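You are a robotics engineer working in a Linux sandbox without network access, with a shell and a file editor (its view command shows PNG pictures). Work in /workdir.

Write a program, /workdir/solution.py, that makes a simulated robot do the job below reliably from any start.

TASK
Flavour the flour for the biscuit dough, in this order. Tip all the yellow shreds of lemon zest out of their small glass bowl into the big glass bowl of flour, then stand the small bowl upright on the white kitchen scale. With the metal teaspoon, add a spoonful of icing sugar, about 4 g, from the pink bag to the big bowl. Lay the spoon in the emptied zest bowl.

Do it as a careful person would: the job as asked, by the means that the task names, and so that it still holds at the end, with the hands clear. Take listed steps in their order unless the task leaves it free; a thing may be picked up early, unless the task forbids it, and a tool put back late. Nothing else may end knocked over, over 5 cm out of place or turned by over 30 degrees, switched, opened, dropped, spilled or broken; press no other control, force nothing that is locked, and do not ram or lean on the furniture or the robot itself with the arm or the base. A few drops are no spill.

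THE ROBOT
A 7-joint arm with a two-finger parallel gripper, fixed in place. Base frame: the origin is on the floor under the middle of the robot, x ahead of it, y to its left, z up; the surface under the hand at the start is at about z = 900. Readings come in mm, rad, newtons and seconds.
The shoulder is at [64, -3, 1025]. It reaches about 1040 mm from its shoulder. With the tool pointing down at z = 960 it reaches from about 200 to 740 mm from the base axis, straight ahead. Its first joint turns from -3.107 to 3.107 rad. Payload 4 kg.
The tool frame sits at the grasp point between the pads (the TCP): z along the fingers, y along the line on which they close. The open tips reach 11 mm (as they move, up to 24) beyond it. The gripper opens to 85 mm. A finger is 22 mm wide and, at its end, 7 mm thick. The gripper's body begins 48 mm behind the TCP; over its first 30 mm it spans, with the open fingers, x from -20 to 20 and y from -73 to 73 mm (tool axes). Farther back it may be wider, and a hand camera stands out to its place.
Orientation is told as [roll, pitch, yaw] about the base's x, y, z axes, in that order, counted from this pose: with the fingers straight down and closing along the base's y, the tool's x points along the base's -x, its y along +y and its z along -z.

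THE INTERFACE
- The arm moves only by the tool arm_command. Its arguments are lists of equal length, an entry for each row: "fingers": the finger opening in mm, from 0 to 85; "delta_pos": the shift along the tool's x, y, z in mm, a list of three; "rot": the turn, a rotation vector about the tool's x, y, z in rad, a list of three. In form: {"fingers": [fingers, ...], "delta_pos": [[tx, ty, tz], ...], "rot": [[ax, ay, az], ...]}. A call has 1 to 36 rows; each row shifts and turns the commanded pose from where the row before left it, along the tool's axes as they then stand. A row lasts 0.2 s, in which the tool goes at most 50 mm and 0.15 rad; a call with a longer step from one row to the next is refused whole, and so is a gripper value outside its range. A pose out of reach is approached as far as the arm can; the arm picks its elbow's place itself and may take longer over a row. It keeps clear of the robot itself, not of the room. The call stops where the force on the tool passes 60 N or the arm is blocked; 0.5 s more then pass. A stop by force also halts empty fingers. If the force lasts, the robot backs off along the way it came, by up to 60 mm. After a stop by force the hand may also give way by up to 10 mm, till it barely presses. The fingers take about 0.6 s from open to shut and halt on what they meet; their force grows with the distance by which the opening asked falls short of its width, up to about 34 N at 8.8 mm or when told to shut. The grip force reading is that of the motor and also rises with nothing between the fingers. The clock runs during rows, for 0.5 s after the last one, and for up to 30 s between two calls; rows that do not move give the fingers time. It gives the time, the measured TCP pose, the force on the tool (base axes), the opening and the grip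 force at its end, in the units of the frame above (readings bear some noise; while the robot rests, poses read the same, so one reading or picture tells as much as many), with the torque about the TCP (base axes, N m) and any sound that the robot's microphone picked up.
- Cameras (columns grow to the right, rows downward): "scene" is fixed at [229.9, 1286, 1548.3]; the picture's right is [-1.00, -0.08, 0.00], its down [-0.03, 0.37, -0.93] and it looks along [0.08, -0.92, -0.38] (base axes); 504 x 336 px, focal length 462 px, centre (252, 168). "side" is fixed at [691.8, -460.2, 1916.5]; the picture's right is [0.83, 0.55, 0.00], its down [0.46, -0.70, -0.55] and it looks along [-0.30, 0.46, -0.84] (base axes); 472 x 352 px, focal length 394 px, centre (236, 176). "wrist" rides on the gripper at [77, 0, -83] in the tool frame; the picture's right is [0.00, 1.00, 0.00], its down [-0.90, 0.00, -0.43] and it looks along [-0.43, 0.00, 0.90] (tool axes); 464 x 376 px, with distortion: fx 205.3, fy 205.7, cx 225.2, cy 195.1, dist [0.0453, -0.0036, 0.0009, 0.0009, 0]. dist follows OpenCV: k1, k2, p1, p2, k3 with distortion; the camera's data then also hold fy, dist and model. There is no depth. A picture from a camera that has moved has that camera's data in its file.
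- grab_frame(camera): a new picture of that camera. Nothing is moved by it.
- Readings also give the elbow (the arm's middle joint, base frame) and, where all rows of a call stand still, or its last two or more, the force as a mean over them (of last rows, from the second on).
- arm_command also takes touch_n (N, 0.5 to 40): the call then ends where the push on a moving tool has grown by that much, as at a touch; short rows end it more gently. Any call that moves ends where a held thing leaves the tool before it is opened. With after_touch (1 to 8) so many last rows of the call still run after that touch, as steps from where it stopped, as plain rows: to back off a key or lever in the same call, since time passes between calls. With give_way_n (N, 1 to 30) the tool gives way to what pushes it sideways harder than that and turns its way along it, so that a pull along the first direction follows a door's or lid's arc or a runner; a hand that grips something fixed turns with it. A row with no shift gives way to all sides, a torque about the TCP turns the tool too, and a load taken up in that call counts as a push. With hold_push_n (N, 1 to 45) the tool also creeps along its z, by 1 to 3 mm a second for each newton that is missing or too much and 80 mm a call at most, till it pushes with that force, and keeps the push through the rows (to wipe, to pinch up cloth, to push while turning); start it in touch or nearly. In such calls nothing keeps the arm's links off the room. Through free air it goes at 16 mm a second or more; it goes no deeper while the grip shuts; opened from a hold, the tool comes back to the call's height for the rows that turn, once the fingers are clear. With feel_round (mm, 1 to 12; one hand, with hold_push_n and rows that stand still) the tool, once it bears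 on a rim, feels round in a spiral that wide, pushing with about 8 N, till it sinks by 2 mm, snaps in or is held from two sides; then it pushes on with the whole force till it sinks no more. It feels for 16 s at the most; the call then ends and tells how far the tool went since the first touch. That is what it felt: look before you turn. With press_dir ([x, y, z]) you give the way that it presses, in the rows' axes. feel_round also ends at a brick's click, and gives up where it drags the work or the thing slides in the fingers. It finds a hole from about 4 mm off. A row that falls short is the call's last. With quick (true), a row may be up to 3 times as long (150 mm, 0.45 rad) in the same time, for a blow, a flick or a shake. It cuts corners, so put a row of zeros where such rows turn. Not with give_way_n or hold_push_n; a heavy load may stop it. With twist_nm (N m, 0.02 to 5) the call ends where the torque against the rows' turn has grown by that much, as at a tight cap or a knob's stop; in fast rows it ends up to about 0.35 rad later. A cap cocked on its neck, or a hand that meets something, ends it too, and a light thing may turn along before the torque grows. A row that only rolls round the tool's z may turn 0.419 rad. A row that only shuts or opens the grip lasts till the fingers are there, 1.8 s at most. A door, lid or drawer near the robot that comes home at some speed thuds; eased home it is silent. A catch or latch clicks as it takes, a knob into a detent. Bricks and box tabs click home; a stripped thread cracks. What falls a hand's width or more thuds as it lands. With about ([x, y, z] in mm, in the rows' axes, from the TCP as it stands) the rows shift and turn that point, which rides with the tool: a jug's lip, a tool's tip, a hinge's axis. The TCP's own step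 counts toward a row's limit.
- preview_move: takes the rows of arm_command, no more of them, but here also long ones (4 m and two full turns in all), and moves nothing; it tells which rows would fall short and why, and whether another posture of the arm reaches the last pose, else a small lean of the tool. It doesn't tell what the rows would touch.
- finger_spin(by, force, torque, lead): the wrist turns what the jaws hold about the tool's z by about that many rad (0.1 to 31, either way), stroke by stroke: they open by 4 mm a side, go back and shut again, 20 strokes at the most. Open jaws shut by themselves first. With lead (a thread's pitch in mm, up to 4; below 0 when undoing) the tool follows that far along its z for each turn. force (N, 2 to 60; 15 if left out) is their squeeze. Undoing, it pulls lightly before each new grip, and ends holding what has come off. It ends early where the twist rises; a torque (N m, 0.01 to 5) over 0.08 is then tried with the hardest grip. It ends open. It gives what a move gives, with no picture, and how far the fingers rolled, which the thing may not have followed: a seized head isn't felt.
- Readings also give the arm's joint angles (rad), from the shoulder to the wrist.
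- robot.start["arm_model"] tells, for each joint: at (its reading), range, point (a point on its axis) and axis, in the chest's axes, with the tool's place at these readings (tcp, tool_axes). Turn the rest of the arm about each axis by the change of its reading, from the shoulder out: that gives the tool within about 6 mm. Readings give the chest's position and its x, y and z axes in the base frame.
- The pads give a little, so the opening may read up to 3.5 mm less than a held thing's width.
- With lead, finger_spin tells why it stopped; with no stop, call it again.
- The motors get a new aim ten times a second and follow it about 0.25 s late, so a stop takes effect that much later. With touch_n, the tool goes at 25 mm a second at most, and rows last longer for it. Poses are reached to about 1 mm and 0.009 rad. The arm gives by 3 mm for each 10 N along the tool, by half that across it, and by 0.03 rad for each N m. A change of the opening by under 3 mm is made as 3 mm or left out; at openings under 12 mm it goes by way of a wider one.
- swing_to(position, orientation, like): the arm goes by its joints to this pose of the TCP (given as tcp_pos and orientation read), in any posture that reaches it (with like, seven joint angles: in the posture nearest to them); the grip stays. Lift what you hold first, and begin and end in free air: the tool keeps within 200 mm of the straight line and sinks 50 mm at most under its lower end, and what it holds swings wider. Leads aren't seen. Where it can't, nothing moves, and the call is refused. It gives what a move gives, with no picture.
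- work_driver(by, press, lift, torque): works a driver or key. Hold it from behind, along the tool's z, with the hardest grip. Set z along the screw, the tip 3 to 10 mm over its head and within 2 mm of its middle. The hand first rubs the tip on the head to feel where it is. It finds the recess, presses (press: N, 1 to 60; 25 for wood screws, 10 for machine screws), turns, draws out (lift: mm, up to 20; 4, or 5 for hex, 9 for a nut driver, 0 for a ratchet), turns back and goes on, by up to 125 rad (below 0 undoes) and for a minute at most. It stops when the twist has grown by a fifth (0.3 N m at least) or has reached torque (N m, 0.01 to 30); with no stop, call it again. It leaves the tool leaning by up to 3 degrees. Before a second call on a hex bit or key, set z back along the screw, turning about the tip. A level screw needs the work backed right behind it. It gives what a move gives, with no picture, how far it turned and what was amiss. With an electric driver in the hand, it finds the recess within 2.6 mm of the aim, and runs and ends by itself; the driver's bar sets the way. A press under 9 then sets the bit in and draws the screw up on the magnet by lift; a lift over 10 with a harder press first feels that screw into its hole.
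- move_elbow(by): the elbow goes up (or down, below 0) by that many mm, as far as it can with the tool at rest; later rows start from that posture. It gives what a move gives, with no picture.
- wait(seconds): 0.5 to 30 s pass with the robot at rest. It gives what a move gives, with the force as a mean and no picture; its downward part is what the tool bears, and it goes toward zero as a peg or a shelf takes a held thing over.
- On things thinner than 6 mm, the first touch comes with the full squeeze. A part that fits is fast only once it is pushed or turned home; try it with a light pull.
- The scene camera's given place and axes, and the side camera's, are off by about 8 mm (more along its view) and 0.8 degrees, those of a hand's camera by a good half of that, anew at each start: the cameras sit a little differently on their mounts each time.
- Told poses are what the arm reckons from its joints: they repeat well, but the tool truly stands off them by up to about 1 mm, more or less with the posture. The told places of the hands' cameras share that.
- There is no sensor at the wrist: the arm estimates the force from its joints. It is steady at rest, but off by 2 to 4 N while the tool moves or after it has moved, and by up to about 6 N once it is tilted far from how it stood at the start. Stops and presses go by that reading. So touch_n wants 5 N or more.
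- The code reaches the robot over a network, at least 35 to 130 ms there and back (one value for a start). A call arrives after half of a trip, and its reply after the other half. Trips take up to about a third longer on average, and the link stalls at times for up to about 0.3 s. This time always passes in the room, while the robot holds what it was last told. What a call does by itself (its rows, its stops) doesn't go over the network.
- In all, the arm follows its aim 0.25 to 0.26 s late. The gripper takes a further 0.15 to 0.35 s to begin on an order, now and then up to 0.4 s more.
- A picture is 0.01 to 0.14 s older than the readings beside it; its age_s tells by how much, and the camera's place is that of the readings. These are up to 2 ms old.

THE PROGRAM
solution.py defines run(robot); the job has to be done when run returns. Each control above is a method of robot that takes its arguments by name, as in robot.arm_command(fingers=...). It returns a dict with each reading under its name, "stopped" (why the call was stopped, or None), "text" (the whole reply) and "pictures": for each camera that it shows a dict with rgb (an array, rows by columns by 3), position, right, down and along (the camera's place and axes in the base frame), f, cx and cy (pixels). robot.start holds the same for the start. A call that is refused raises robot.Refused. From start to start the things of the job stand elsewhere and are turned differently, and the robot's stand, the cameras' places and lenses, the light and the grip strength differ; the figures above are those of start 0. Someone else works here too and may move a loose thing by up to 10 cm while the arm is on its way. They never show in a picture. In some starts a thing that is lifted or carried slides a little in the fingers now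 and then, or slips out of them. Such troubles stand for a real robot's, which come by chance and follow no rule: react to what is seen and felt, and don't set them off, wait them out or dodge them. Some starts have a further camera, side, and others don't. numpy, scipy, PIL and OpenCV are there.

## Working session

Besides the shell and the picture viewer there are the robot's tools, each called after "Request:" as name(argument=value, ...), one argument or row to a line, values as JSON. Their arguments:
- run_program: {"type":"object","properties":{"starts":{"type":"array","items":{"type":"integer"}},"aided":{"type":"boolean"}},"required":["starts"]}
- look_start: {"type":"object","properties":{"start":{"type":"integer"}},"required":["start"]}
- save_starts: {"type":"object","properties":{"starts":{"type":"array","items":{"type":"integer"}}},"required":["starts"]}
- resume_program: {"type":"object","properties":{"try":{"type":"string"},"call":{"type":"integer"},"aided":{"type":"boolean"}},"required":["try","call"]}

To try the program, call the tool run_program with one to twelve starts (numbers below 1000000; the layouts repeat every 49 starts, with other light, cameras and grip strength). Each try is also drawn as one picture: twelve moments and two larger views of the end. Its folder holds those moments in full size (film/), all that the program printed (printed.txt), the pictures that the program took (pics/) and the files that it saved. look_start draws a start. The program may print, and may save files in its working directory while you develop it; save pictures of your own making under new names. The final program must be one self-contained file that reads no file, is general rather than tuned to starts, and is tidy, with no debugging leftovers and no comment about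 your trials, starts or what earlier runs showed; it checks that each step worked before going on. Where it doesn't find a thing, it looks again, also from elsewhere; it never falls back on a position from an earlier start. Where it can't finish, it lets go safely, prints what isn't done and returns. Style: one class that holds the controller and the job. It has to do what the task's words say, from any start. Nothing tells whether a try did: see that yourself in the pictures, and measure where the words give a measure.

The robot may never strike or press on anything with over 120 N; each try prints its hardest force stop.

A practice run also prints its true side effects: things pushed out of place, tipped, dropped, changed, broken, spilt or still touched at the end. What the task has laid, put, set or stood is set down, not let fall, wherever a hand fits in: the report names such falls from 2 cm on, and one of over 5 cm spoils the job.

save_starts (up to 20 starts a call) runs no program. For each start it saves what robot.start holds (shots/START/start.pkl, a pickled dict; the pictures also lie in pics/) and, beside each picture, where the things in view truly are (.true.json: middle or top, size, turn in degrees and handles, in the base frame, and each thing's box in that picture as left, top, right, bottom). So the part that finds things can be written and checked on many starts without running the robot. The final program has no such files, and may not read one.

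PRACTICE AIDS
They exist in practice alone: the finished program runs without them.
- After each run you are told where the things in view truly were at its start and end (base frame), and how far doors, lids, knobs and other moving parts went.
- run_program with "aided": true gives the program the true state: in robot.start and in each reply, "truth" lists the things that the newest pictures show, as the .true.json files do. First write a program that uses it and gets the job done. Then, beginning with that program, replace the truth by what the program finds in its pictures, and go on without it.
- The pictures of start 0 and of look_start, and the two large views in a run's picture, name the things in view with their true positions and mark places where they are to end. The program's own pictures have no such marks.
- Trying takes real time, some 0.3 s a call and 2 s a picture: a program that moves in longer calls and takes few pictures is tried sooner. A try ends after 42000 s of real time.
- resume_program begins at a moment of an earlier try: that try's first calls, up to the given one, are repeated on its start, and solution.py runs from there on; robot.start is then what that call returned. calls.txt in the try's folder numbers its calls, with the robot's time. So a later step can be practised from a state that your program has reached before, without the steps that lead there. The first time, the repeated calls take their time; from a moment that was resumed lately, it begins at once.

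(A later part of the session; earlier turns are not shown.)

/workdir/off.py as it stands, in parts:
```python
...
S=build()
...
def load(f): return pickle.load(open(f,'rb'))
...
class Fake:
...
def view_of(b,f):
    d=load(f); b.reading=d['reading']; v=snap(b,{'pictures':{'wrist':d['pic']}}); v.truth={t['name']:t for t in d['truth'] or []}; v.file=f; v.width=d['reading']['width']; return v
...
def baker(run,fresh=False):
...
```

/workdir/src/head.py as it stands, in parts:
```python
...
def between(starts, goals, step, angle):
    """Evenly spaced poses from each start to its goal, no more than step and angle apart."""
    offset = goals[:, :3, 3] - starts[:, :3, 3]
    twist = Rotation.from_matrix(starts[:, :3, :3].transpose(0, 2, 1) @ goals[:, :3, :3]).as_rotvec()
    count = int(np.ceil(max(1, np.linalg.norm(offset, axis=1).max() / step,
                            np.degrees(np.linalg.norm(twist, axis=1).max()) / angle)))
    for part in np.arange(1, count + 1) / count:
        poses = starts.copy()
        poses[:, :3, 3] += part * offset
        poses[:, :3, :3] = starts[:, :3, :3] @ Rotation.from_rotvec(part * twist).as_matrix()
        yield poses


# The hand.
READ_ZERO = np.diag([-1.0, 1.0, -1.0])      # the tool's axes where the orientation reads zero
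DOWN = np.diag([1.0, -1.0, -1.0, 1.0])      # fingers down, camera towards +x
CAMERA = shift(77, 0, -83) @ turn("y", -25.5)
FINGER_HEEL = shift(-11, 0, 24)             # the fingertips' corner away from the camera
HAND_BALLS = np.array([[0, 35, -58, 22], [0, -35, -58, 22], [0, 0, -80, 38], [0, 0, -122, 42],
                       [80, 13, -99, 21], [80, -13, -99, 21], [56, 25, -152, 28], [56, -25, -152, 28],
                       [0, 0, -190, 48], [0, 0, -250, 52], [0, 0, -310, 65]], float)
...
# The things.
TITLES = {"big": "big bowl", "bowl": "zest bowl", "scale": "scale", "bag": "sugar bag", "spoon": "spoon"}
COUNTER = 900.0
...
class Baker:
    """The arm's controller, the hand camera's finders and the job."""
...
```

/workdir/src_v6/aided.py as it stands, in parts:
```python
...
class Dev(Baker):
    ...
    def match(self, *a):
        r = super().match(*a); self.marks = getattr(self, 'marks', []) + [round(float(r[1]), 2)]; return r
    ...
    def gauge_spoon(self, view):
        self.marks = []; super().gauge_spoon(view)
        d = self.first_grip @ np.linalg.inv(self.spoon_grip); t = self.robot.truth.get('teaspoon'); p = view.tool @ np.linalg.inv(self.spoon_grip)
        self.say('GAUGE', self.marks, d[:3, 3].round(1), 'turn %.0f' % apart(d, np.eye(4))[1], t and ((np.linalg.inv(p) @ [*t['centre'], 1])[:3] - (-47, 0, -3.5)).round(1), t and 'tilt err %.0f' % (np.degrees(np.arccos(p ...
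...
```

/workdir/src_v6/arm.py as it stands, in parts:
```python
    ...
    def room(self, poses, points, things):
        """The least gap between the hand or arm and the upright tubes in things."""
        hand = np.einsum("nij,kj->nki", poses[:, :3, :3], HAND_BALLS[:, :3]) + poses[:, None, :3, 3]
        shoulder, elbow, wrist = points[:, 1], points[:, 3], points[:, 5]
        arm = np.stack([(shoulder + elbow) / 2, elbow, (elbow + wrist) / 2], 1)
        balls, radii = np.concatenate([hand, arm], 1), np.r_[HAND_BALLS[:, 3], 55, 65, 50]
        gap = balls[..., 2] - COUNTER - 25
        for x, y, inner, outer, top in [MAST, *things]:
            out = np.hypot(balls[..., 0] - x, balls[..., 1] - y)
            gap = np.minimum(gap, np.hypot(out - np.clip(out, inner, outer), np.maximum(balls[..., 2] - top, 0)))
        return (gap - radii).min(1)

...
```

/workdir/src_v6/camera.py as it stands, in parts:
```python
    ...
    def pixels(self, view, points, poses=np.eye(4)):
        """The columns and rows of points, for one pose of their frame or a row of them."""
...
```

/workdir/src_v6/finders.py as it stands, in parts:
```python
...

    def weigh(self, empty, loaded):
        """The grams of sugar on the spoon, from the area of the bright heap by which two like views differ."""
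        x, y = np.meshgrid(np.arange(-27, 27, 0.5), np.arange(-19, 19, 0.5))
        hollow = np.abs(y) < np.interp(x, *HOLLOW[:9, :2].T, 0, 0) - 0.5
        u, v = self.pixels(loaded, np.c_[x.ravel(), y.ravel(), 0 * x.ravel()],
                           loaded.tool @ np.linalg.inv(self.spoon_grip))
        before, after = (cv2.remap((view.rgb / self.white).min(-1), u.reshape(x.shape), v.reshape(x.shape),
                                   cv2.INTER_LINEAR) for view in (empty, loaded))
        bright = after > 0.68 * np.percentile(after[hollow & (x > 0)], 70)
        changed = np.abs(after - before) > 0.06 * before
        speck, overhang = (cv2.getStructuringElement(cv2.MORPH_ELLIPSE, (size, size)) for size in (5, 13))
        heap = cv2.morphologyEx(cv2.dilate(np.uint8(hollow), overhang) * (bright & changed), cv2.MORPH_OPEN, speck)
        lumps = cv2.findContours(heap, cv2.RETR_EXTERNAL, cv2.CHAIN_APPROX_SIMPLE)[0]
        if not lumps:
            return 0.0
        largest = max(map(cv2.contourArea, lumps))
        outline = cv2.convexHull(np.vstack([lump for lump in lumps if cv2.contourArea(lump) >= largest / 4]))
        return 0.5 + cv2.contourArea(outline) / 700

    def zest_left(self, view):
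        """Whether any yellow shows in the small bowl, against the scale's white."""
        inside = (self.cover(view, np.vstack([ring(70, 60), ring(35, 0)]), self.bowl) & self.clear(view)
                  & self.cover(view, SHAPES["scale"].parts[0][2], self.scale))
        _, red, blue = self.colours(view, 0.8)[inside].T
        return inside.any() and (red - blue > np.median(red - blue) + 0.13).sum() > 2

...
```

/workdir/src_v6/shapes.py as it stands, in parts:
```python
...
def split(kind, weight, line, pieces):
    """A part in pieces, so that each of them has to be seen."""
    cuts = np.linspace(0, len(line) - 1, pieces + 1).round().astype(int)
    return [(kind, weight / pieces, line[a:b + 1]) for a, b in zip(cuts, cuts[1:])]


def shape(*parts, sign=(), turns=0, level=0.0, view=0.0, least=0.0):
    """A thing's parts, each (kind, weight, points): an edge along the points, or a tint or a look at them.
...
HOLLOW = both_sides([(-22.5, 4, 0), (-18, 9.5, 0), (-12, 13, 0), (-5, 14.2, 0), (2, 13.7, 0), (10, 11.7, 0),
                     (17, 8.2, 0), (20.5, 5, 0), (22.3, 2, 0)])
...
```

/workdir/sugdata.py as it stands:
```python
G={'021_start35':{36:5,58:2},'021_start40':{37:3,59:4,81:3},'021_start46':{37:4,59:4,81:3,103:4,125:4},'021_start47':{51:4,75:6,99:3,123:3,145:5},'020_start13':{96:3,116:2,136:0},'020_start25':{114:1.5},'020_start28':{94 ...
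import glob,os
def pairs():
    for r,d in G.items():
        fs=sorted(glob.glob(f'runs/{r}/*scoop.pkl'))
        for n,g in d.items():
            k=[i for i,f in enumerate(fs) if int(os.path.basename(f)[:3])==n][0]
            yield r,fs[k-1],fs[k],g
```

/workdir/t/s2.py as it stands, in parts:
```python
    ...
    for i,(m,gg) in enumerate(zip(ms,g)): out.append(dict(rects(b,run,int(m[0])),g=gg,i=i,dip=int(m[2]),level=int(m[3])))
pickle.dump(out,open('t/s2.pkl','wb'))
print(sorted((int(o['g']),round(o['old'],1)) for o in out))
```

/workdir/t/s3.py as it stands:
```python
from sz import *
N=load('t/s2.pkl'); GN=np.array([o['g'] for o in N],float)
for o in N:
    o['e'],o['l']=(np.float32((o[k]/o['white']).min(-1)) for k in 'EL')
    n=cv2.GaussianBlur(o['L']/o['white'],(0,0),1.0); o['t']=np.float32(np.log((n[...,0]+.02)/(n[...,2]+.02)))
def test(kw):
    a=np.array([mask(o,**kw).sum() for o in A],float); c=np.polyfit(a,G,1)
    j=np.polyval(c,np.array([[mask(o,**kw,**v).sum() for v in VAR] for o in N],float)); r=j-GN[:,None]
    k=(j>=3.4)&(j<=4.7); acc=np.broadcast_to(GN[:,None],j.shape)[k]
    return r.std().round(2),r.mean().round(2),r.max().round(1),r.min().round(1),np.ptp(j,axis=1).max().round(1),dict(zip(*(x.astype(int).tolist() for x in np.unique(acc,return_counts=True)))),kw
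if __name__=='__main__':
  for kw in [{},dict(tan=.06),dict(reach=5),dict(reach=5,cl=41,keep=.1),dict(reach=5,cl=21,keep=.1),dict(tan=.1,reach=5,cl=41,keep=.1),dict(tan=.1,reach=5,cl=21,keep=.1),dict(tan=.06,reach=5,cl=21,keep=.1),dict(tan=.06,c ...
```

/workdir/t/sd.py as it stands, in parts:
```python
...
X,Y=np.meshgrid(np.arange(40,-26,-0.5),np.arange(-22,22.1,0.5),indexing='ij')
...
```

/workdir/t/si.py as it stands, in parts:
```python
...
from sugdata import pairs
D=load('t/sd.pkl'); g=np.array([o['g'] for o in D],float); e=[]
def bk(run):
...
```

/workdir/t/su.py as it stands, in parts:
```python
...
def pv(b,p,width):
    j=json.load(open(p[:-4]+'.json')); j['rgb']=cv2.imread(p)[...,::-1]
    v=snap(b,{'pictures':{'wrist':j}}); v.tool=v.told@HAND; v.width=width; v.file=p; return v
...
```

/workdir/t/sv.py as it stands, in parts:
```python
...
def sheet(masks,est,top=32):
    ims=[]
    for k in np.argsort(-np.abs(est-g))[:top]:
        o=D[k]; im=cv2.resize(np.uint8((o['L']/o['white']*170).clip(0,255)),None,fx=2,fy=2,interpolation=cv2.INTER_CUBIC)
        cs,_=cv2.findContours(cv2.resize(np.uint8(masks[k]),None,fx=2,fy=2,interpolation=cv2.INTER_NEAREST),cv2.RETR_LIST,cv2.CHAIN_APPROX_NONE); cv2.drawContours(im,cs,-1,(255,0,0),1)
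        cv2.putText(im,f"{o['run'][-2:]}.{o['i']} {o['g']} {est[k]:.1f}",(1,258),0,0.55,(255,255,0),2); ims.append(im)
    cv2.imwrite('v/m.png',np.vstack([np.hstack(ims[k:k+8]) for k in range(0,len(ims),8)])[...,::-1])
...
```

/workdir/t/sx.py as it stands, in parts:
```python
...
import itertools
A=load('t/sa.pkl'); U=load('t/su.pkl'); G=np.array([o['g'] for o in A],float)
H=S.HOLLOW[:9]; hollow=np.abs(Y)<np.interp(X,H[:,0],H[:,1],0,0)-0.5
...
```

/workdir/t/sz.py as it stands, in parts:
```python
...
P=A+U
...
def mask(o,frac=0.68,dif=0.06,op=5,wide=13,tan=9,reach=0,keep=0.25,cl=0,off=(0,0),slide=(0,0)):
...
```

```bash
cd /workdir && export OMP_NUM_THREADS=1 OPENBLAS_NUM_THREADS=1 && cat > t/s4.py <<'EOF'
from s3 import *
def sheet(P,est,masks,order,out='v/m.png'):
    cols=[]
    for k in order:
        o=P[k]; ims=[np.uint8((o[x]/o['white']*170).clip(0,255)) for x in 'ELL']
        ims[2][masks[k]>0]=ims[2][masks[k]>0]*(1,0.5,0.5)
        im=cv2.resize(np.vstack(ims),None,fx=1.3,fy=1.3,interpolation=cv2.INTER_CUBIC)
        cv2.putText(im,f"{o['run'][9:]}.{o['i']} g{o['g']}",(1,14),0,0.45,(255,255,0),2); cv2.putText(im,f"{est[k]:.1f}",(1,im.shape[0]-4),0,0.5,(255,255,0),2); cols.append(im)
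    cv2.imwrite(out,np.hstack(cols)[...,::-1])
if __name__=='__main__':
    M=[mask(o) for o in N]; e=np.array([m.sum() for m in M])/757+0.53
    sheet(N,e,M,np.argsort(GN-e)[:12])
EOF
python t/s4.py; grep -n "zest\|bowl" runs/044_start5907/log.txt | head -5 | cut -c1-400;  sed -n 41,75p runs/044_start5907/log.txt | cut -c1-150
```

```text
6:9 SURVEY [0.41, 0.08, 0.36, 0.71, 0.13, 0.32, 0.53, 0.21, 0.22, 0.19, 0.61, 0.57, 0.21, 0.25, 0.28, 0.46, 0.34, 0.66, 0.6, 0.55, 0.48] cpu 14.7 ('big', 'err [3.2 3.9] h 0 tilt 0') ('bowl', 'err [ 0.3 -5.2] h 0 tilt 0') ('scale', 'err [-0.   5.5] h -0 tilt None') ('bag', 'err [-5.7 -3.2] h -2 tilt 0') ('spoon', 'err [2.5 3.9] h -1 tilt 0')
42 arm_c t86 [402. 286. 928.] F [-1.5, 0.6, 2.3] w 0.0 q [ 0.69  0.42 -0.14  1.74  0.23  0.96 -1.49]  stopped in row 12: the force on the tool changed
43 arm_c t87 [402. 286. 968.] F [0.6, 0.7, -0.7] w 0.0 q [ 0.69  0.38 -0.14  1.66  0.22  1.08 -1.46]    take_spoon/right_spoon/right_spoon/level_spoon
44 arm_c t89 [402. 286. 968.] F [0.6, 0.8, -0.7] w 84.7 q [ 0.69  0.38 -0.14  1.66  0.22  1.08 -1.46]    take_spoon/locate/fingers/move
45 arm_c t91 [ 402.  285. 1120.] F [0.0, 0.7, -0.4] w 84.7 q [ 0.69  0.09 -0.15  1.59  0.22  1.16 -1.45]    take_spoon/locate/look_from/begin/rise/mov
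46 swing t92 [ 465.  251. 1120.] F [-1.6, 0.3, -1.8] w 84.7 q [ 0.76  0.24 -0.11  1.46  0.5   1.32 -1.59]    take_spoon/locate/look_from/begin/swing
47 arm_c t94 [ 464.  251. 1062.] F [0.0, 1.1, -0.6] w 84.7 q [ 0.76  0.34 -0.1   1.5   0.5   1.3  -1.6 ]    take_spoon/locate/look_from/begin/move
48 FIND spoon [0.66, 0.66] moved 2 err [4.6 0.1] h -0 tilt 0
49 arm_c t96 [ 464.  251. 1062.] F [0.1, 1.1, -0.6] w 24.1 q [ 0.76  0.34 -0.11  1.5   0.5   1.3  -1.6 ]    take_spoon/grasp_spoon/fingers/move
50 arm_c t97 [ 464.  252. 1120.] F [-0.8, 0.1, -1.2] w 24.1 q [ 0.77  0.24 -0.11  1.46  0.51  1.32 -1.6 ]    take_spoon/grasp_spoon/begin/rise/move
51 swing t98 [ 424.  274. 1119.] F [0.1, -0.2, -0.3] w 24.1 q [ 0.72  0.1  -0.14  1.62  0.37  1.13 -1.54]    take_spoon/grasp_spoon/begin/swing
52 arm_c t100 [424. 273. 971.] F [-1.2, -1.0, 0.6] w 24.1 q [ 0.72  0.38 -0.13  1.68  0.35  1.06 -1.54]    take_spoon/grasp_spoon/begin/move
53 FIND spoon [0.69, 0.69] moved 3 err [2.4 1.5] h 0 tilt 0
54 arm_c t102 [422. 275. 939.] F [-0.8, 1.7, 1.3] w 24.1 q [ 0.73  0.41 -0.12  1.74  0.37  0.96 -1.57]    take_spoon/grasp_spoon/move
55 arm_c t105 [422. 275. 926.] F [-0.7, 0.8, 1.1] w 24.1 q [ 0.73  0.43 -0.12  1.76  0.38  0.93 -1.59]  stopped in row 13: the force on the tool chang
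56 arm_c t106 [423. 275. 926.] F [-0.6, 0.7, 0.4] w 24.1 q [ 0.73  0.43 -0.12  1.76  0.38  0.93 -1.59]    take_spoon/grasp_spoon/move
57 FIND spoon [0.55, 0.55] moved 0 err [1.9 1.5] h 0 tilt 0
58 arm_c t108 [423. 275. 926.] F [-0.7, 0.6, 0.5] w 8.1 q [ 0.73  0.43 -0.12  1.76  0.38  0.93 -1.59]    take_spoon/grasp_spoon/fingers/move
59 arm_c t110 [422. 275. 962.] F [-0.3, 2.2, -0.9] w 8.1 q [ 0.72  0.38 -0.13  1.7   0.35  1.03 -1.54]    take_spoon/grasp_spoon/move
60 GAUGE [0.42] [-0.6 -0.2  0.5] turn 2 [-2.3 -0.3  1.2] tilt err 2
61 arm_c t113 [ 422.  275. 1200.] F [0.2, 0.0, 0.3] w 8.1 q [ 0.73 -0.02 -0.14  1.57  0.39  1.12 -1.55]    extra/scoop/begin_scoop/begin_scoop/begin/r
62 swing t119 [ 501.  -22. 1200.] F [2.4, 1.9, -1.1] w 8.1 q [-0.07  0.15 -0.26  1.27  0.34  1.52  0.43]    extra/scoop/begin_scoop/begin_scoop/begin/
63 swing t126 [ 458. -354. 1200.] F [1.1, 0.8, -2.5] w 8.1 q [-0.96  0.48 -0.55  0.81  0.32  1.73  2.4 ]    extra/scoop/begin_scoop/begin_scoop/begin/
64 arm_c t127 [ 458. -353. 1132.] F [-1.2, -1.2, -0.4] w 8.1 q [-0.94  0.58 -0.54  0.85  0.32  1.74  2.41]    extra/scoop/begin_scoop/begin_scoop/begi
64 SCOOP [106.  15.  70.] -74
65 FIND bag [0.5, 0.5] moved 2 err [-0.9 -2.1] h 1 tilt 0
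65 GAUGE [0.4] [-1.7 -0.5  0.9] turn 2 [0.1 0.4 0.9] tilt err -2
66 arm_c t130 [ 444. -304. 1163.] F [0.9, 0.9, -3.1] w 8.1 q [-0.68  0.08 -0.52  1.85  1.11  1.03  1.51]    extra/scoop/move
67 arm_c t131 [ 444. -305. 1094.] F [0.6, -1.8, -2.0] w 8.1 q [-0.62  0.17 -0.5   2.03  1.32  1.    1.18]    extra/scoop/move
68 arm_c t139 [ 456. -350. 1093.] F [0.0, -1.8, -1.6] w 8.1 q [-1.02  0.58 -0.63  1.02  0.36  1.61  2.36]    extra/scoop/move
69 arm_c t141 [ 458. -354. 1133.] F [-0.8, -0.6, -0.7] w 8.1 q [-0.98  0.59 -0.62  0.85  0.36  1.75  2.38]    extra/scoop/move
70 WEIGH 4.0 dip 78
70 NOWAY _run_module_as_main/extra
71 arm_c t146 [ 444. -305. 1094.] F [0.4, 0.7, -2.6] w 8.1 q [-0.63  0.17 -0.51  2.03  1.33  1.    1.18]    extra/empty_spoon/move
72 arm_c t148 [ 444. -305. 1095.] F [0.3, 0.3, -2.6] w 8.1 q [-0.62  0.17 -0.5   2.03  1.33  1.    1.18]    extra/empty_spoon/move
73 arm_c t150 [ 457. -350. 1133.] F [0.3, 0.2, 0.4] w 8.1 q [-0.94  0.57 -0.52  0.87  0.31  1.73  2.41]    _run_module_as_main/extra/move
```

View /workdir/v/m.png

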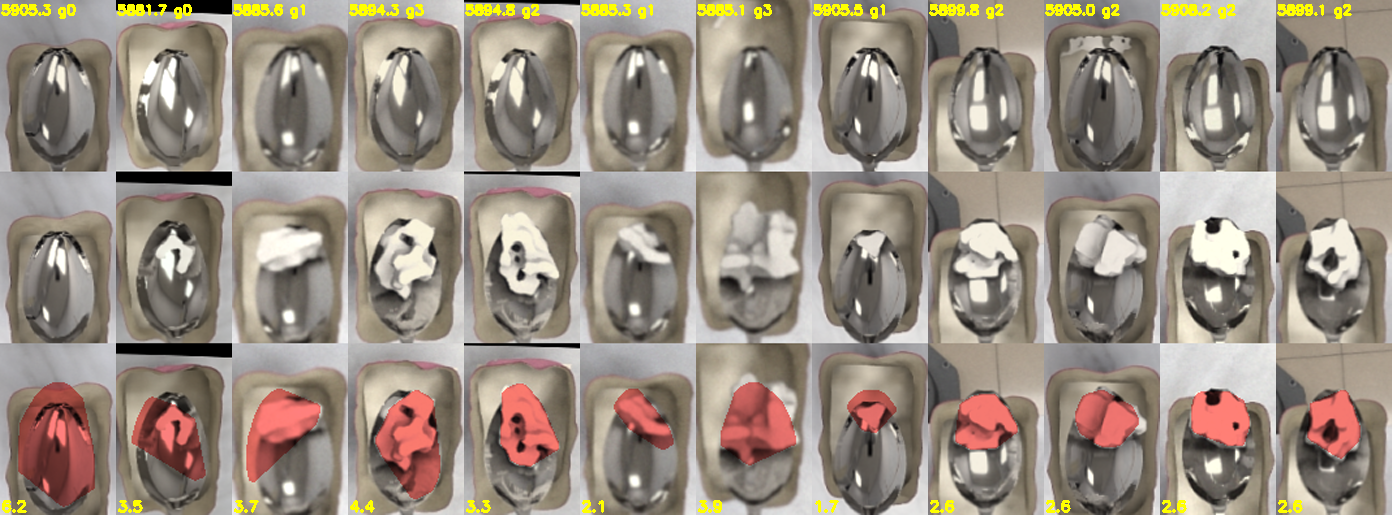

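```bash
cd /workdir && export OMP_NUM_THREADS=1 OPENBLAS_NUM_THREADS=1 && cat > t/s5.py <<'EOF'
from su import *
from sugdata import pairs
HOL,HAN=S.HOLLOW,S.HANDLE
REAR=S.shape(*S.split("edge",3,np.vstack([HOL[-4:],HOL[:4]]),3),("edge",0.5,HAN),("edge",0.5,HAN*(1,-1,1)))
def rect(b,v,pose):
    u,w=b.pixels(v,np.c_[X.ravel(),Y.ravel(),0*X.ravel()],pose); return cv2.remap(v.rgb,u.reshape(X.shape),w.reshape(X.shape),cv2.INTER_LINEAR)
def item(b,e,l,**k):
    pe,pl=(v.tool@np.linalg.inv(b.spoon_grip) for v in (e,l))
    p2,m=b.match([l],REAR,pl,(12,2,0,0,0,0),300)
    p1,m1=b.match([e],REAR,pe,(12,2,0,0,0,0),300)
    return dict(k,E=rect(b,e,pl),L=rect(b,l,pl),E2=rect(b,e,pe),L2=rect(b,l,p2),white=b.white,slide=(np.linalg.inv(pl)@p2)[:2,3],slide0=(np.linalg.inv(pe)@p1)[:2,3],mark=m,mark0=m1)
out=[]
for tag,f in (('D','t/sd.pkl'),('N','t/s2.pkl'),('U','t/su.pkl')):
    for o in load(f):
        b=S.Baker(Fake(st)); b.mounting,b.white=load(f"runs/{o['run']}/cal{'2' if tag=='U' else ''}.pkl"); b.spoon_grip=o['grip']
        e,l=((pv(b,p,7.5) if tag=='U' else view_of(b,p)) for p in o['files']); out.append(item(b,e,l,tag=tag,run=o['run'],i=o['i'],g=o['g']))
for r,fe,fl,gg in pairs():
    b=baker(r); e,l=view_of(b,fe),view_of(b,fl)
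    try: b.gauge_spoon(e)
    except RuntimeError: continue
    if not r.endswith('46'): out.append(item(b,e,l,tag='O',run=r,i=0,g=gg))
pickle.dump(out,open('t/s5.pkl','wb'))
s=np.array([o['slide'][0] for o in out]); s0=np.array([o['slide0'][0] for o in out])
print('loaded',np.percentile(s,[0,2,5,10,25,50,75,90,95,98,100]).round(1),'\nempty',np.percentile(s0,[0,2,5,10,25,50,75,90,95,98,100]).round(1))
cols=[]
for k in np.argsort(-np.abs(s))[:24]:
    o=out[k]; im=np.vstack([np.uint8((o[x]/o['white']*170).clip(0,255)) for x in ('E2','L','L2')]); im=cv2.resize(im,None,fx=1.3,fy=1.1)
    cv2.putText(im,f"{o['run'][9:]}.{o['i']} g{o['g']}",(1,14),0,0.45,(255,255,0),2); cv2.putText(im,f"{s[k]:.1f} {o['mark']:.2f}",(1,im.shape[0]-4),0,0.5,(255,255,0),2); cols.append(im)
cv2.imwrite('v/m.png',np.vstack([np.hstack(cols[:12]),np.hstack(cols[12:])])[...,::-1])
for f in sorted(glob.glob('runs/044_start5907/[0-9]*.pkl'))[:16]:
    t={x['name']:x for x in load(f)['truth'] or []}
    if 'zest bowl' in t: print(os.path.basename(f),np.round(t['zest bowl']['centre']),round(t['zest bowl']['yaw']))
EOF
python t/s5.py
```

```text
loaded [-9.5 -5.  -3.8 -2.8 -0.7  0.2  0.7  2.5  6.9 10.  12. ] 
empty [-6.2 -3.1 -0.5 -0.3 -0.1  0.   0.2  0.8  2.5  3.9  5.3]
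003_survey.survey.look_from.pkl [417. 158. 933.] 84
005_survey.survey.look_from.pkl [417. 158. 933.] 84
007_survey.survey.look_from.pkl [417. 158. 933.] 84
009_survey.survey.look_from.pkl [417. 158. 933.] 84
012_locate.look_from.pkl [417. 158. 933.] 84
016_take_spoon.locate.look_from.pkl [417. 158. 933.] 84
021_take_spoon.grasp_spoon.pkl [417. 158. 933.] 84
027_locate.look_from.pkl [417. 158. 933.] 84
031_take_spoon.locate.look_from.pkl [417. 158. 933.] 84
036_take_spoon.right_spoon.right_spoon.spoon_face_down.spoon_face_down.pkl [417. 158. 933.] 84
048_take_spoon.locate.look_from.pkl [418. 151. 933.] 112
053_take_spoon.grasp_spoon.pkl [418. 151. 933.] 112
057_take_spoon.grasp_spoon.pkl [418. 151. 933.] 112
060_take_spoon.grasp_spoon.pkl [418. 151. 933.] 112
065_extra.scoop.pkl [418. 151. 933.] 112
070_extra.scoop.pkl [418. 151. 933.] 112
```

View /workdir/v/m.png

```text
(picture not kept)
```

```bash
cd /workdir && export OMP_NUM_THREADS=1 OPENBLAS_NUM_THREADS=1 && cat > t/s6.py <<'EOF'
import sys,pickle,cv2,numpy as np
sys.path.insert(0,'/workdir/t')
from sd import X,Y,S,load
ALL=load('t/s5.pkl'); P=[o for o in ALL if o['tag']!='U']; U=[o for o in ALL if o['tag']=='U']
H=S.HOLLOW[:9]; hollow=np.abs(Y)<np.interp(X,H[:,0],H[:,1],0,0)-0.5; front=hollow&(X>0); h8=np.uint8(hollow)
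K={n:cv2.getStructuringElement(cv2.MORPH_ELLIPSE,(n,n)) for n in range(1,62,2)}
def prep(E,L,white,d=0):
    E,L=E/white,np.roll(L/white,d,0); n=cv2.GaussianBlur(L,(0,0),1.0)
    return np.float32(E.min(-1)),np.float32(L.min(-1)),np.float32(n[...,0]/(n[...,2]+1e-3))
def cases(P):
    C=[]
    for k,o in enumerate(P):
        C.append((prep(o['E'],o['L'],o['white']),o['g'],1.0,k))
        for d in (-4,7): C.append((prep(o['E'],o['L'],o['white'],d),o['g'],0.25,k))
        q=P[k-1]
        if q['run']==o['run']: C.append((prep(o['E'],q['E2'],o['white'],(0,6,12,-5)[k%4]),0,-1,k))
    return C
BASE=dict(pct=70,low=1.0,frac=0.68,dif=0.06,tan=1.2,op=5,pre=1,core=9,one=1,reach=13,wide=13,cl=21,rear=-30)
def mask(c,p):
    e,l,t=c; level=max(np.percentile(l[front],p['pct']),p['low'])
    m=np.uint8((l>p['frac']*level)&(np.abs(l-e)>p['dif']*e)&(t<p['tan']))*cv2.dilate(h8,K[p['wide']])
    m=cv2.morphologyEx(m,cv2.MORPH_OPEN,K[p['op']])
    core=cv2.morphologyEx(cv2.morphologyEx(m,cv2.MORPH_CLOSE,K[p['pre']])*h8,cv2.MORPH_OPEN,K[p['core']])*(X>p['rear'])
    if p['one']:
        n,lab,st,_=cv2.connectedComponentsWithStats(core)
        if n>2: core=np.uint8(lab==1+st[1:,4].argmax())
    m=m*cv2.dilate(core,K[p['reach']])
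    if not m.any(): return m
    if not p['cl']: return cv2.fillConvexPoly(m,cv2.convexHull(cv2.findNonZero(m)),1)
    return cv2.morphologyEx(np.pad(m,22),cv2.MORPH_CLOSE,K[p['cl']])[22:-22,22:-22]
def loss(C,p,c=None,full=False):
    a=np.array([mask(x[0],p).sum() for x in C],float); g,w=(np.array([x[k] for x in C],float) for k in (1,2))
    if c is None: c=np.polyfit(a[w==1],g[w==1],1)
    e=np.polyval(c,a); r=e-g; k=w>0
    v=(w[k]*(r[k]**2+0.1*r[k]**4)).sum()/w[k].sum()+(np.maximum(e[~k]-1.5,0)**2).mean()
    if not full: return v
    acc=(e>=3.4)&(e<=4.7)
    return c,f"loss {v:.3f} sd {r[w==1].std():.2f} bias {r[w==1].mean():.2f} max {r[w==1].max():.1f} min {r[w==1].min():.1f} | shifted sd {r[w==.25].std():.2f} max {r[w==.25].max():.1f} | empty max {e[~k].max():.1f} p95 {np.percentile(e[~k],95):.1f} | accepted {dict(zip(*(x.astype(int).tolist() for x in np.unique(np.round(g[acc&(w==1)]),return_counts=True))))} 1/slope {1/c[0]:.0f} + {c[1]:.2f}"
GRID=dict(pct=(60,70,80,90),low=(0,1.0,1.1,1.2),frac=(.6,.64,.68,.72,.76),dif=(-1,.03,.06,.1,.15),tan=(1.12,1.16,1.2,1.26,9),op=(1,3,5,7),pre=(1,5,9,13),core=(5,7,9,11,13,17),one=(0,1),reach=(9,13,17,25,33,45),wide=(5,9,13,21,31),cl=(0,11,21,31,41),rear=(-30,-10,-5,0))
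def search(C,p):
    best=loss(C,p)
    for _ in range(3):
        was=best
        for k,vs in GRID.items():
            for v in vs:
                if v!=p[k] and (s:=loss(C,{**p,k:v}))<best-0.004: best,p=s,{**p,k:v}
        if was==best: break
    return p
if __name__=='__main__':
    runs=sorted({o['run'] for o in P}); half=int(sys.argv[1])
    tr,te=(cases([o for o in P if runs.index(o['run'])%2==h]) for h in (half,1-half))
    c,s=loss(tr,BASE,full=True); print('base',s); print('  held out',loss(te,BASE,c,True)[1])
    p=search(tr,BASE); c,s=loss(tr,p,full=True); print(p,'\n',s); print('  held out',loss(te,p,c,True)[1])
    p=search(tr+te,p); print('all',p,'\n',loss(tr+te,p,full=True)[1])
EOF
(python t/s6.py 0 > t/o0.txt 2>&1 & python t/s6.py 1 > t/o1.txt 2>&1; wait); cat t/o0.txt t/o1.txt
```

```text
base loss 1.319 sd 0.93 bias -0.00 max 2.1 min -3.0 | shifted sd 0.95 max 2.4 | empty max 2.7 p95 2.4 | accepted {2: 1, 3: 10, 4: 11, 5: 3, 6: 1} 1/slope 738 + 1.33
  held out loss 1.368 sd 0.91 bias 0.07 max 2.9 min -2.3 | shifted sd 0.95 max 3.1 | empty max 3.0 p95 2.7 | accepted {2: 2, 3: 11, 4: 14, 5: 6, 6: 3} 1/slope 738 + 1.33
{'pct': 90, 'low': 1.1, 'frac': 0.6, 'dif': 0.06, 'tan': 1.16, 'op': 5, 'pre': 9, 'core': 9, 'one': 1, 'reach': 17, 'wide': 9, 'cl': 31, 'rear': -5} 
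 loss 0.515 sd 0.64 bias -0.00 max 1.6 min -1.4 | shifted sd 0.71 max 1.6 | empty max 2.3 p95 1.7 | accepted {3: 12, 4: 14, 5: 7} 1/slope 603 + 0.11
  held out loss 0.696 sd 0.69 bias -0.04 max 1.7 min -2.1 | shifted sd 0.74 max 2.2 | empty max 3.5 p95 2.2 | accepted {2: 1, 3: 9, 4: 16, 5: 7, 6: 3} 1/slope 603 + 0.11
all {'pct': 90, 'low': 1.1, 'frac': 0.6, 'dif': 0.06, 'tan': 1.16, 'op': 5, 'pre': 9, 'core': 9, 'one': 1, 'reach': 17, 'wide': 13, 'cl': 21, 'rear': -5} 
 loss 0.579 sd 0.67 bias 0.00 max 1.6 min -2.2 | shifted sd 0.73 max 1.9 | empty max 2.6 p95 2.0 | accepted {3: 22, 4: 31, 5: 12, 6: 3} 1/slope 591 + 0.04
base loss 1.305 sd 0.91 bias -0.00 max 2.8 min -2.4 | shifted sd 0.96 max 3.0 | empty max 2.9 p95 2.6 | accepted {2: 2, 3: 9, 4: 13, 5: 6, 6: 3} 1/slope 716 + 1.20
  held out loss 1.285 sd 0.93 bias -0.07 max 2.0 min -3.1 | shifted sd 0.95 max 2.3 | empty max 2.7 p95 2.3 | accepted {2: 1, 3: 10, 4: 10, 5: 2, 6: 1} 1/slope 716 + 1.20
{'pct': 70, 'low': 1.2, 'frac': 0.6, 'dif': -1, 'tan': 1.16, 'op': 7, 'pre': 1, 'core': 7, 'one': 1, 'reach': 9, 'wide': 21, 'cl': 41, 'rear': -10} 
 loss 0.520 sd 0.65 bias 0.00 max 1.5 min -1.3 | shifted sd 0.72 max 1.7 | empty max 2.0 p95 1.7 | accepted {2: 2, 3: 9, 4: 15, 5: 5} 1/slope 511 + -0.70
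  held out loss 0.807 sd 0.74 bias 0.03 max 1.7 min -1.5 | shifted sd 0.79 max 2.1 | empty max 3.4 p95 2.1 | accepted {3: 9, 4: 11, 5: 4} 1/slope 511 + -0.70
all {'pct': 70, 'low': 1.2, 'frac': 0.6, 'dif': -1, 'tan': 1.16, 'op': 7, 'pre': 1, 'core': 9, 'one': 1, 'reach': 13, 'wide': 21, 'cl': 41, 'rear': -5} 
 loss 0.582 sd 0.68 bias 0.00 max 1.5 min -2.1 | shifted sd 0.73 max 1.8 | empty max 2.1 p95 1.9 | accepted {2: 1, 3: 20, 4: 28, 5: 14, 6: 2} 1/slope 561 + -0.40
```

```bash
cd /workdir && export OMP_NUM_THREADS=1 OPENBLAS_NUM_THREADS=1 && cat > t/s7.py <<'EOF'
from s6 import *
C=cases(P)
p={'pct': 90, 'low': 1.1, 'frac': 0.6, 'dif': 0.06, 'tan': 1.16, 'op': 5, 'pre': 9, 'core': 9, 'one': 1, 'reach': 17, 'wide': 13, 'cl': 21, 'rear': -5}
if __name__=='__main__':
  for ch in [{},dict(pct=0,low=1.25),dict(pct=0,low=1.2),dict(pct=0,low=1.3),dict(pre=1),dict(op=1),dict(wide=61),dict(wide=21),dict(rear=-30),dict(one=0),dict(tan=9),dict(core=11),dict(core=13),dict(core=13,reach=25),dict(dif=0.03),dict(dif=0.03,pre=1),dict(dif=0.03,pre=5,op=7),dict(cl=0),dict(cl=31),dict(rear=0),dict(pct=0,low=1.25,cl=0),dict(pct=0,low=1.25,pre=13,core=13)]:
    print(ch,loss(C,{**p,**ch},full=True)[1])
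EOF
python t/s7.py | cut -c1-230
```

```text
{} loss 0.624 sd 0.67 bias 0.00 max 1.6 min -2.2 | shifted sd 0.73 max 1.9 | empty max 3.1 p95 2.2 | accepted {3: 22, 4: 31, 5: 12, 6: 3} 1/slope 591 + 0.04
{'pct': 0, 'low': 1.25} loss 0.643 sd 0.69 bias 0.00 max 1.9 min -2.3 | shifted sd 0.76 max 1.9 | empty max 3.1 p95 1.8 | accepted {2: 1, 3: 22, 4: 32, 5: 13, 6: 3} 1/slope 606 + 0.08
{'pct': 0, 'low': 1.2} loss 0.635 sd 0.68 bias 0.00 max 1.9 min -2.3 | shifted sd 0.74 max 1.9 | empty max 3.0 p95 2.0 | accepted {2: 1, 3: 23, 4: 32, 5: 13, 6: 2} 1/slope 599 + -0.01
{'pct': 0, 'low': 1.3} loss 0.661 sd 0.70 bias 0.00 max 1.7 min -2.4 | shifted sd 0.78 max 2.0 | empty max 2.9 p95 1.6 | accepted {3: 24, 4: 33, 5: 12, 6: 3} 1/slope 609 + 0.15
{'pre': 1} loss 0.910 sd 0.83 bias -0.00 max 1.9 min -2.3 | shifted sd 0.89 max 2.1 | empty max 2.3 p95 1.9 | accepted {2: 3, 3: 20, 4: 30, 5: 8, 6: 4} 1/slope 643 + 0.78
{'op': 1} loss 1.384 sd 0.69 bias 0.00 max 1.8 min -1.8 | shifted sd 0.76 max 1.9 | empty max 4.2 p95 3.4 | accepted {2: 1, 3: 25, 4: 26, 5: 11, 6: 2} 1/slope 536 + -0.82
{'wide': 61} loss 0.644 sd 0.68 bias 0.00 max 1.6 min -2.2 | shifted sd 0.74 max 2.1 | empty max 3.2 p95 2.1 | accepted {3: 23, 4: 30, 5: 13, 6: 3} 1/slope 620 + 0.10
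{'wide': 21} loss 0.641 sd 0.68 bias -0.00 max 1.6 min -2.2 | shifted sd 0.74 max 2.1 | empty max 3.2 p95 2.1 | accepted {3: 22, 4: 31, 5: 13, 6: 3} 1/slope 618 + 0.09
{'rear': -30} loss 0.781 sd 0.66 bias 0.00 max 2.1 min -1.6 | shifted sd 0.73 max 2.6 | empty max 4.3 p95 2.8 | accepted {3: 22, 4: 31, 5: 12, 6: 2} 1/slope 620 + 0.14
{'one': 0} loss 0.821 sd 0.69 bias -0.00 max 2.4 min -2.3 | shifted sd 0.75 max 1.9 | empty max 3.5 p95 2.8 | accepted {2: 1, 3: 23, 4: 32, 5: 13, 6: 2} 1/slope 598 + 0.02
{'tan': 9} loss 0.753 sd 0.70 bias 0.00 max 2.0 min -2.3 | shifted sd 0.79 max 2.4 | empty max 3.6 p95 2.5 | accepted {3: 22, 4: 31, 5: 13, 6: 3} 1/slope 595 + 0.02
{'core': 11} loss 0.693 sd 0.72 bias -0.00 max 1.8 min -2.2 | shifted sd 0.77 max 2.0 | empty max 3.2 p95 2.2 | accepted {3: 24, 4: 30, 5: 12, 6: 3} 1/slope 634 + 0.33
{'core': 13} loss 0.758 sd 0.74 bias -0.00 max 1.7 min -2.1 | shifted sd 0.82 max 2.1 | empty max 3.1 p95 1.8 | accepted {2: 2, 3: 24, 4: 28, 5: 13, 6: 3} 1/slope 655 + 0.50
{'core': 13, 'reach': 25} loss 0.703 sd 0.71 bias 0.00 max 1.6 min -2.0 | shifted sd 0.78 max 2.0 | empty max 3.5 p95 2.0 | accepted {2: 2, 3: 23, 4: 29, 5: 12, 6: 2} 1/slope 644 + 0.33
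{'dif': 0.03} loss 0.716 sd 0.66 bias 0.00 max 1.7 min -2.2 | shifted sd 0.72 max 2.0 | empty max 3.7 p95 2.5 | accepted {3: 21, 4: 31, 5: 13, 6: 2} 1/slope 580 + -0.13
{'dif': 0.03, 'pre': 1} loss 0.863 sd 0.82 bias 0.00 max 1.8 min -2.4 | shifted sd 0.84 max 2.0 | empty max 2.3 p95 1.9 | accepted {2: 2, 3: 22, 4: 30, 5: 6, 6: 5} 1/slope 655 + 0.63
{'dif': 0.03, 'pre': 5, 'op': 7} loss 0.808 sd 0.79 bias -0.00 max 1.7 min -2.3 | shifted sd 0.83 max 2.2 | empty max 2.5 p95 1.9 | accepted {2: 1, 3: 28, 4: 29, 5: 9, 6: 3} 1/slope 661 + 0.59
{'cl': 0} loss 0.717 sd 0.66 bias 0.00 max 2.1 min -2.0 | shifted sd 0.72 max 2.3 | empty max 4.2 p95 2.7 | accepted {3: 22, 4: 31, 5: 12, 6: 3} 1/slope 632 + -0.09
{'cl': 31} loss 0.667 sd 0.67 bias 0.00 max 1.6 min -2.2 | shifted sd 0.73 max 2.1 | empty max 4.0 p95 2.3 | accepted {3: 22, 4: 31, 5: 12, 6: 3} 1/slope 593 + -0.01
{'rear': 0} loss 0.749 sd 0.74 bias -0.00 max 1.5 min -2.8 | shifted sd 0.81 max 2.1 | empty max 2.8 p95 2.0 | accepted {2: 1, 3: 27, 4: 29, 5: 15, 6: 4} 1/slope 528 + -0.12
{'pct': 0, 'low': 1.25, 'cl': 0} loss 0.704 sd 0.68 bias 0.00 max 2.2 min -2.0 | shifted sd 0.74 max 2.2 | empty max 4.0 p95 2.2 | accepted {2: 1, 3: 22, 4: 32, 5: 16, 6: 3} 1/slope 646 + -0.06
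{'pct': 0, 'low': 1.25, 'pre': 13, 'core': 13} loss 0.694 sd 0.71 bias 0.00 max 1.9 min -2.3 | shifted sd 0.79 max 2.0 | empty max 3.0 p95 1.9 | accepted {2: 1, 3: 23, 4: 31, 5: 13, 6: 2} 1/slope 624 + 0.15
```

```bash
cd /workdir && export OMP_NUM_THREADS=1 OPENBLAS_NUM_THREADS=1 && python - <<'EOF'
import re
p='src/finders.py'; s=open(p).read()
a=s.index('    def weigh('); b=s.index('    def zest_left(')
s=s[:a]+'''    def weigh(self, empty, loaded):
        """The grams of sugar on the spoon, from the area of the white heap by which two like views differ.

        The heap is grown from the largest thick patch in the hollow's front, which leaves out the metal's glints.
        """
        x, y = np.meshgrid(np.arange(-32, 36, 0.5), np.arange(-26, 26, 0.5))
        hollow = np.abs(y) < np.interp(x, *HOLLOW[:9, :2].T, 0, 0) - 0.5
        u, v = self.pixels(loaded, np.c_[x.ravel(), y.ravel(), 0 * x.ravel()],
                           loaded.tool @ np.linalg.inv(self.spoon_grip))
        before, after = (cv2.remap(view.rgb / self.white, u.reshape(x.shape), v.reshape(x.shape), cv2.INTER_LINEAR)
                         for view in (empty, loaded))
        red, _, blue = cv2.split(cv2.GaussianBlur(after, (0, 0), 1))
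        changed = np.abs(after.min(-1) - before.min(-1)) > 0.06 * before.min(-1)
        white = morph(changed & (after.min(-1) > 0.74) & (red < 1.16 * blue), cv2.MORPH_OPEN, 5)
        thick = morph(morph(white, cv2.MORPH_CLOSE, 9) & hollow, cv2.MORPH_OPEN, 9) & (x > -5)
        patches = cv2.connectedComponents(np.uint8(thick))[1]
        core = thick & (patches == np.bincount(patches[thick], minlength=1).argmax())
        return morph(white & morph(core, cv2.MORPH_DILATE, 17), cv2.MORPH_CLOSE, 21).sum() / 630

'''+s[b:]
open(p,'w').write(s)
p='src/head.py'; s=open(p).read()
s=s.replace('''        yield poses


# The hand.''','''        yield poses


def morph(mask, how, size):
    return cv2.morphologyEx(np.uint8(mask), how, cv2.getStructuringElement(cv2.MORPH_ELLIPSE, (size, size))) > 0


# The hand.''')
open(p,'w').write(s)
p='src/arm.py'; s=open(p).read()
old=s[s.index('        hand = np.einsum("nij,kj->nki"'):s.index('        for x, y, inner, outer, top in')]
new='''        tips = [(0, side * (self.opening / 2 + 4), 5, 20) for side in (-1, 0, 1)]
        local = np.vstack([tips, HAND_BALLS])
        hand = np.einsum("nij,kj->nki", poses[:, :3, :3], local[:, :3]) + poses[:, None, :3, 3]
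        shoulder, elbow, wrist = points[:, 1], points[:, 3], points[:, 5]
        arm = np.stack([(shoulder + elbow) / 2, elbow, (elbow + wrist) / 2], 1)
        balls, radii = np.concatenate([hand, arm], 1), np.r_[local[:, 3], 55, 65, 50]
        gap = balls[..., 2] - COUNTER - 25
        gap[:, :len(tips)] = np.inf     # the fingertips may go down to the counter
'''
open(p,'w').write(s.replace(old,new))
EOF
python mk.py && cat > t/s8.py <<'EOF'
from su import *
from sugdata import pairs
def bk(o,tag):
    b=S.Baker(Fake(st)); b.mounting,b.white=load(f"runs/{o['run']}/cal{'2' if tag=='U' else ''}.pkl"); b.spoon_grip=o['grip']; return b
R=[]
for tag,f in (('D','t/sd.pkl'),('N','t/s2.pkl')):
    r=np.array([(o['g'],(b:=bk(o,tag)).weigh(*(view_of(b,p) for p in o['files']))) for o in load(f)]); R+=r.tolist(); d=r[:,1]-r[:,0]; print(tag,len(r),'bias %.2f sd %.2f max %.1f min %.1f'%(d.mean(),d.std(),d.max(),d.min()))
R=np.array(R); print('fit',np.polyfit(R[:,1],R[:,0],1).round(2))
for lo,hi in ((3.4,4.7),(3.4,4.6),(3.5,4.5),(3.3,4.5)):
    k=(R[:,1]>=lo)&(R[:,1]<=hi); print(lo,hi,np.unique(R[k,0],return_counts=True),R[k,0].mean().round(2))
U=load('t/su.pkl'); ims=[]; tip=[]; still=[]; masks=[]; M=S.morph
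def spy(m,h,s):
    r=M(m,h,s); masks.append(r); return r
S.morph=spy
for o in U:
    b=bk(o,'U'); e,l=(pv(b,p,7.5) for p in o['files']); w=b.weigh(e,l); m=masks[-1]
    x,y=np.meshgrid(np.arange(-32,36,0.5),np.arange(-26,26,0.5)); u,v=b.pixels(l,np.c_[x.ravel(),y.ravel(),0*x.ravel()],l.tool@np.linalg.inv(b.spoon_grip))
    im=np.uint8((cv2.remap(l.rgb/b.white,u.reshape(x.shape),v.reshape(x.shape),cv2.INTER_LINEAR)*170).clip(0,255))
    cv2.drawContours(im,cv2.findContours(np.uint8(m),cv2.RETR_LIST,cv2.CHAIN_APPROX_NONE)[0],-1,(255,0,0),1)
    im=np.ascontiguousarray(np.rot90(im)[:,8:-8]); cv2.putText(im,f"{o['run'][9:]}{'*'*o['last']} {w:.1f}",(1,133),0,0.4,(255,255,0),1); ims.append((w,im))
    if o['last']:
        f=sorted(glob.glob(f"runs/{o['run']}/pics/*_wrist.png")); a,c=pv(b,f[-4],7.5),pv(b,f[-3],7.5); tip.append(round(float(b.weigh(c,a)),1))
print('tipped',sorted(tip))
ims=[i for _,i in sorted(ims,key=lambda t:t[0])]; ims+=[ims[0]*0]*(-len(ims)%16)
cv2.imwrite('v/m.png',np.vstack([np.hstack(ims[k:k+16]) for k in range(0,len(ims),16)])[...,::-1])
EOF
python t/s8.py
```

```text
D 94 bias -0.15 sd 0.74 max 1.4 min -2.4
N 55 bias -0.06 sd 0.63 max 1.8 min -1.4
fit [0.97 0.21]
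3.4 4.7 (array([3., 4., 5., 6.]), array([17, 27, 11,  2])) 3.96
3.4 4.6 (array([3., 4., 5., 6.]), array([17, 26, 10,  2])) 3.95
3.5 4.5 (array([3., 4., 5., 6.]), array([14, 25,  9,  2])) 3.98
3.3 4.5 (array([3., 4., 5., 6.]), array([21, 30,  9,  2])) 3.87
tipped [0.0, 1.5, 2.5, 2.9, 3.0, 3.1, 3.2, 3.4, 3.5, 3.6, 3.6, 3.7, 3.7, 3.8, 3.8, 3.9, 3.9, 4.0, 4.1, 4.1, 4.1, 4.1, 4.1, 4.2, 4.2, 4.3, 4.4, 4.5, 4.6, 4.6, 4.6, 4.7, 4.7, 5.0, 5.0, 5.0, 5.2, 5.2, 5.3, 5.6, 6.0]
```

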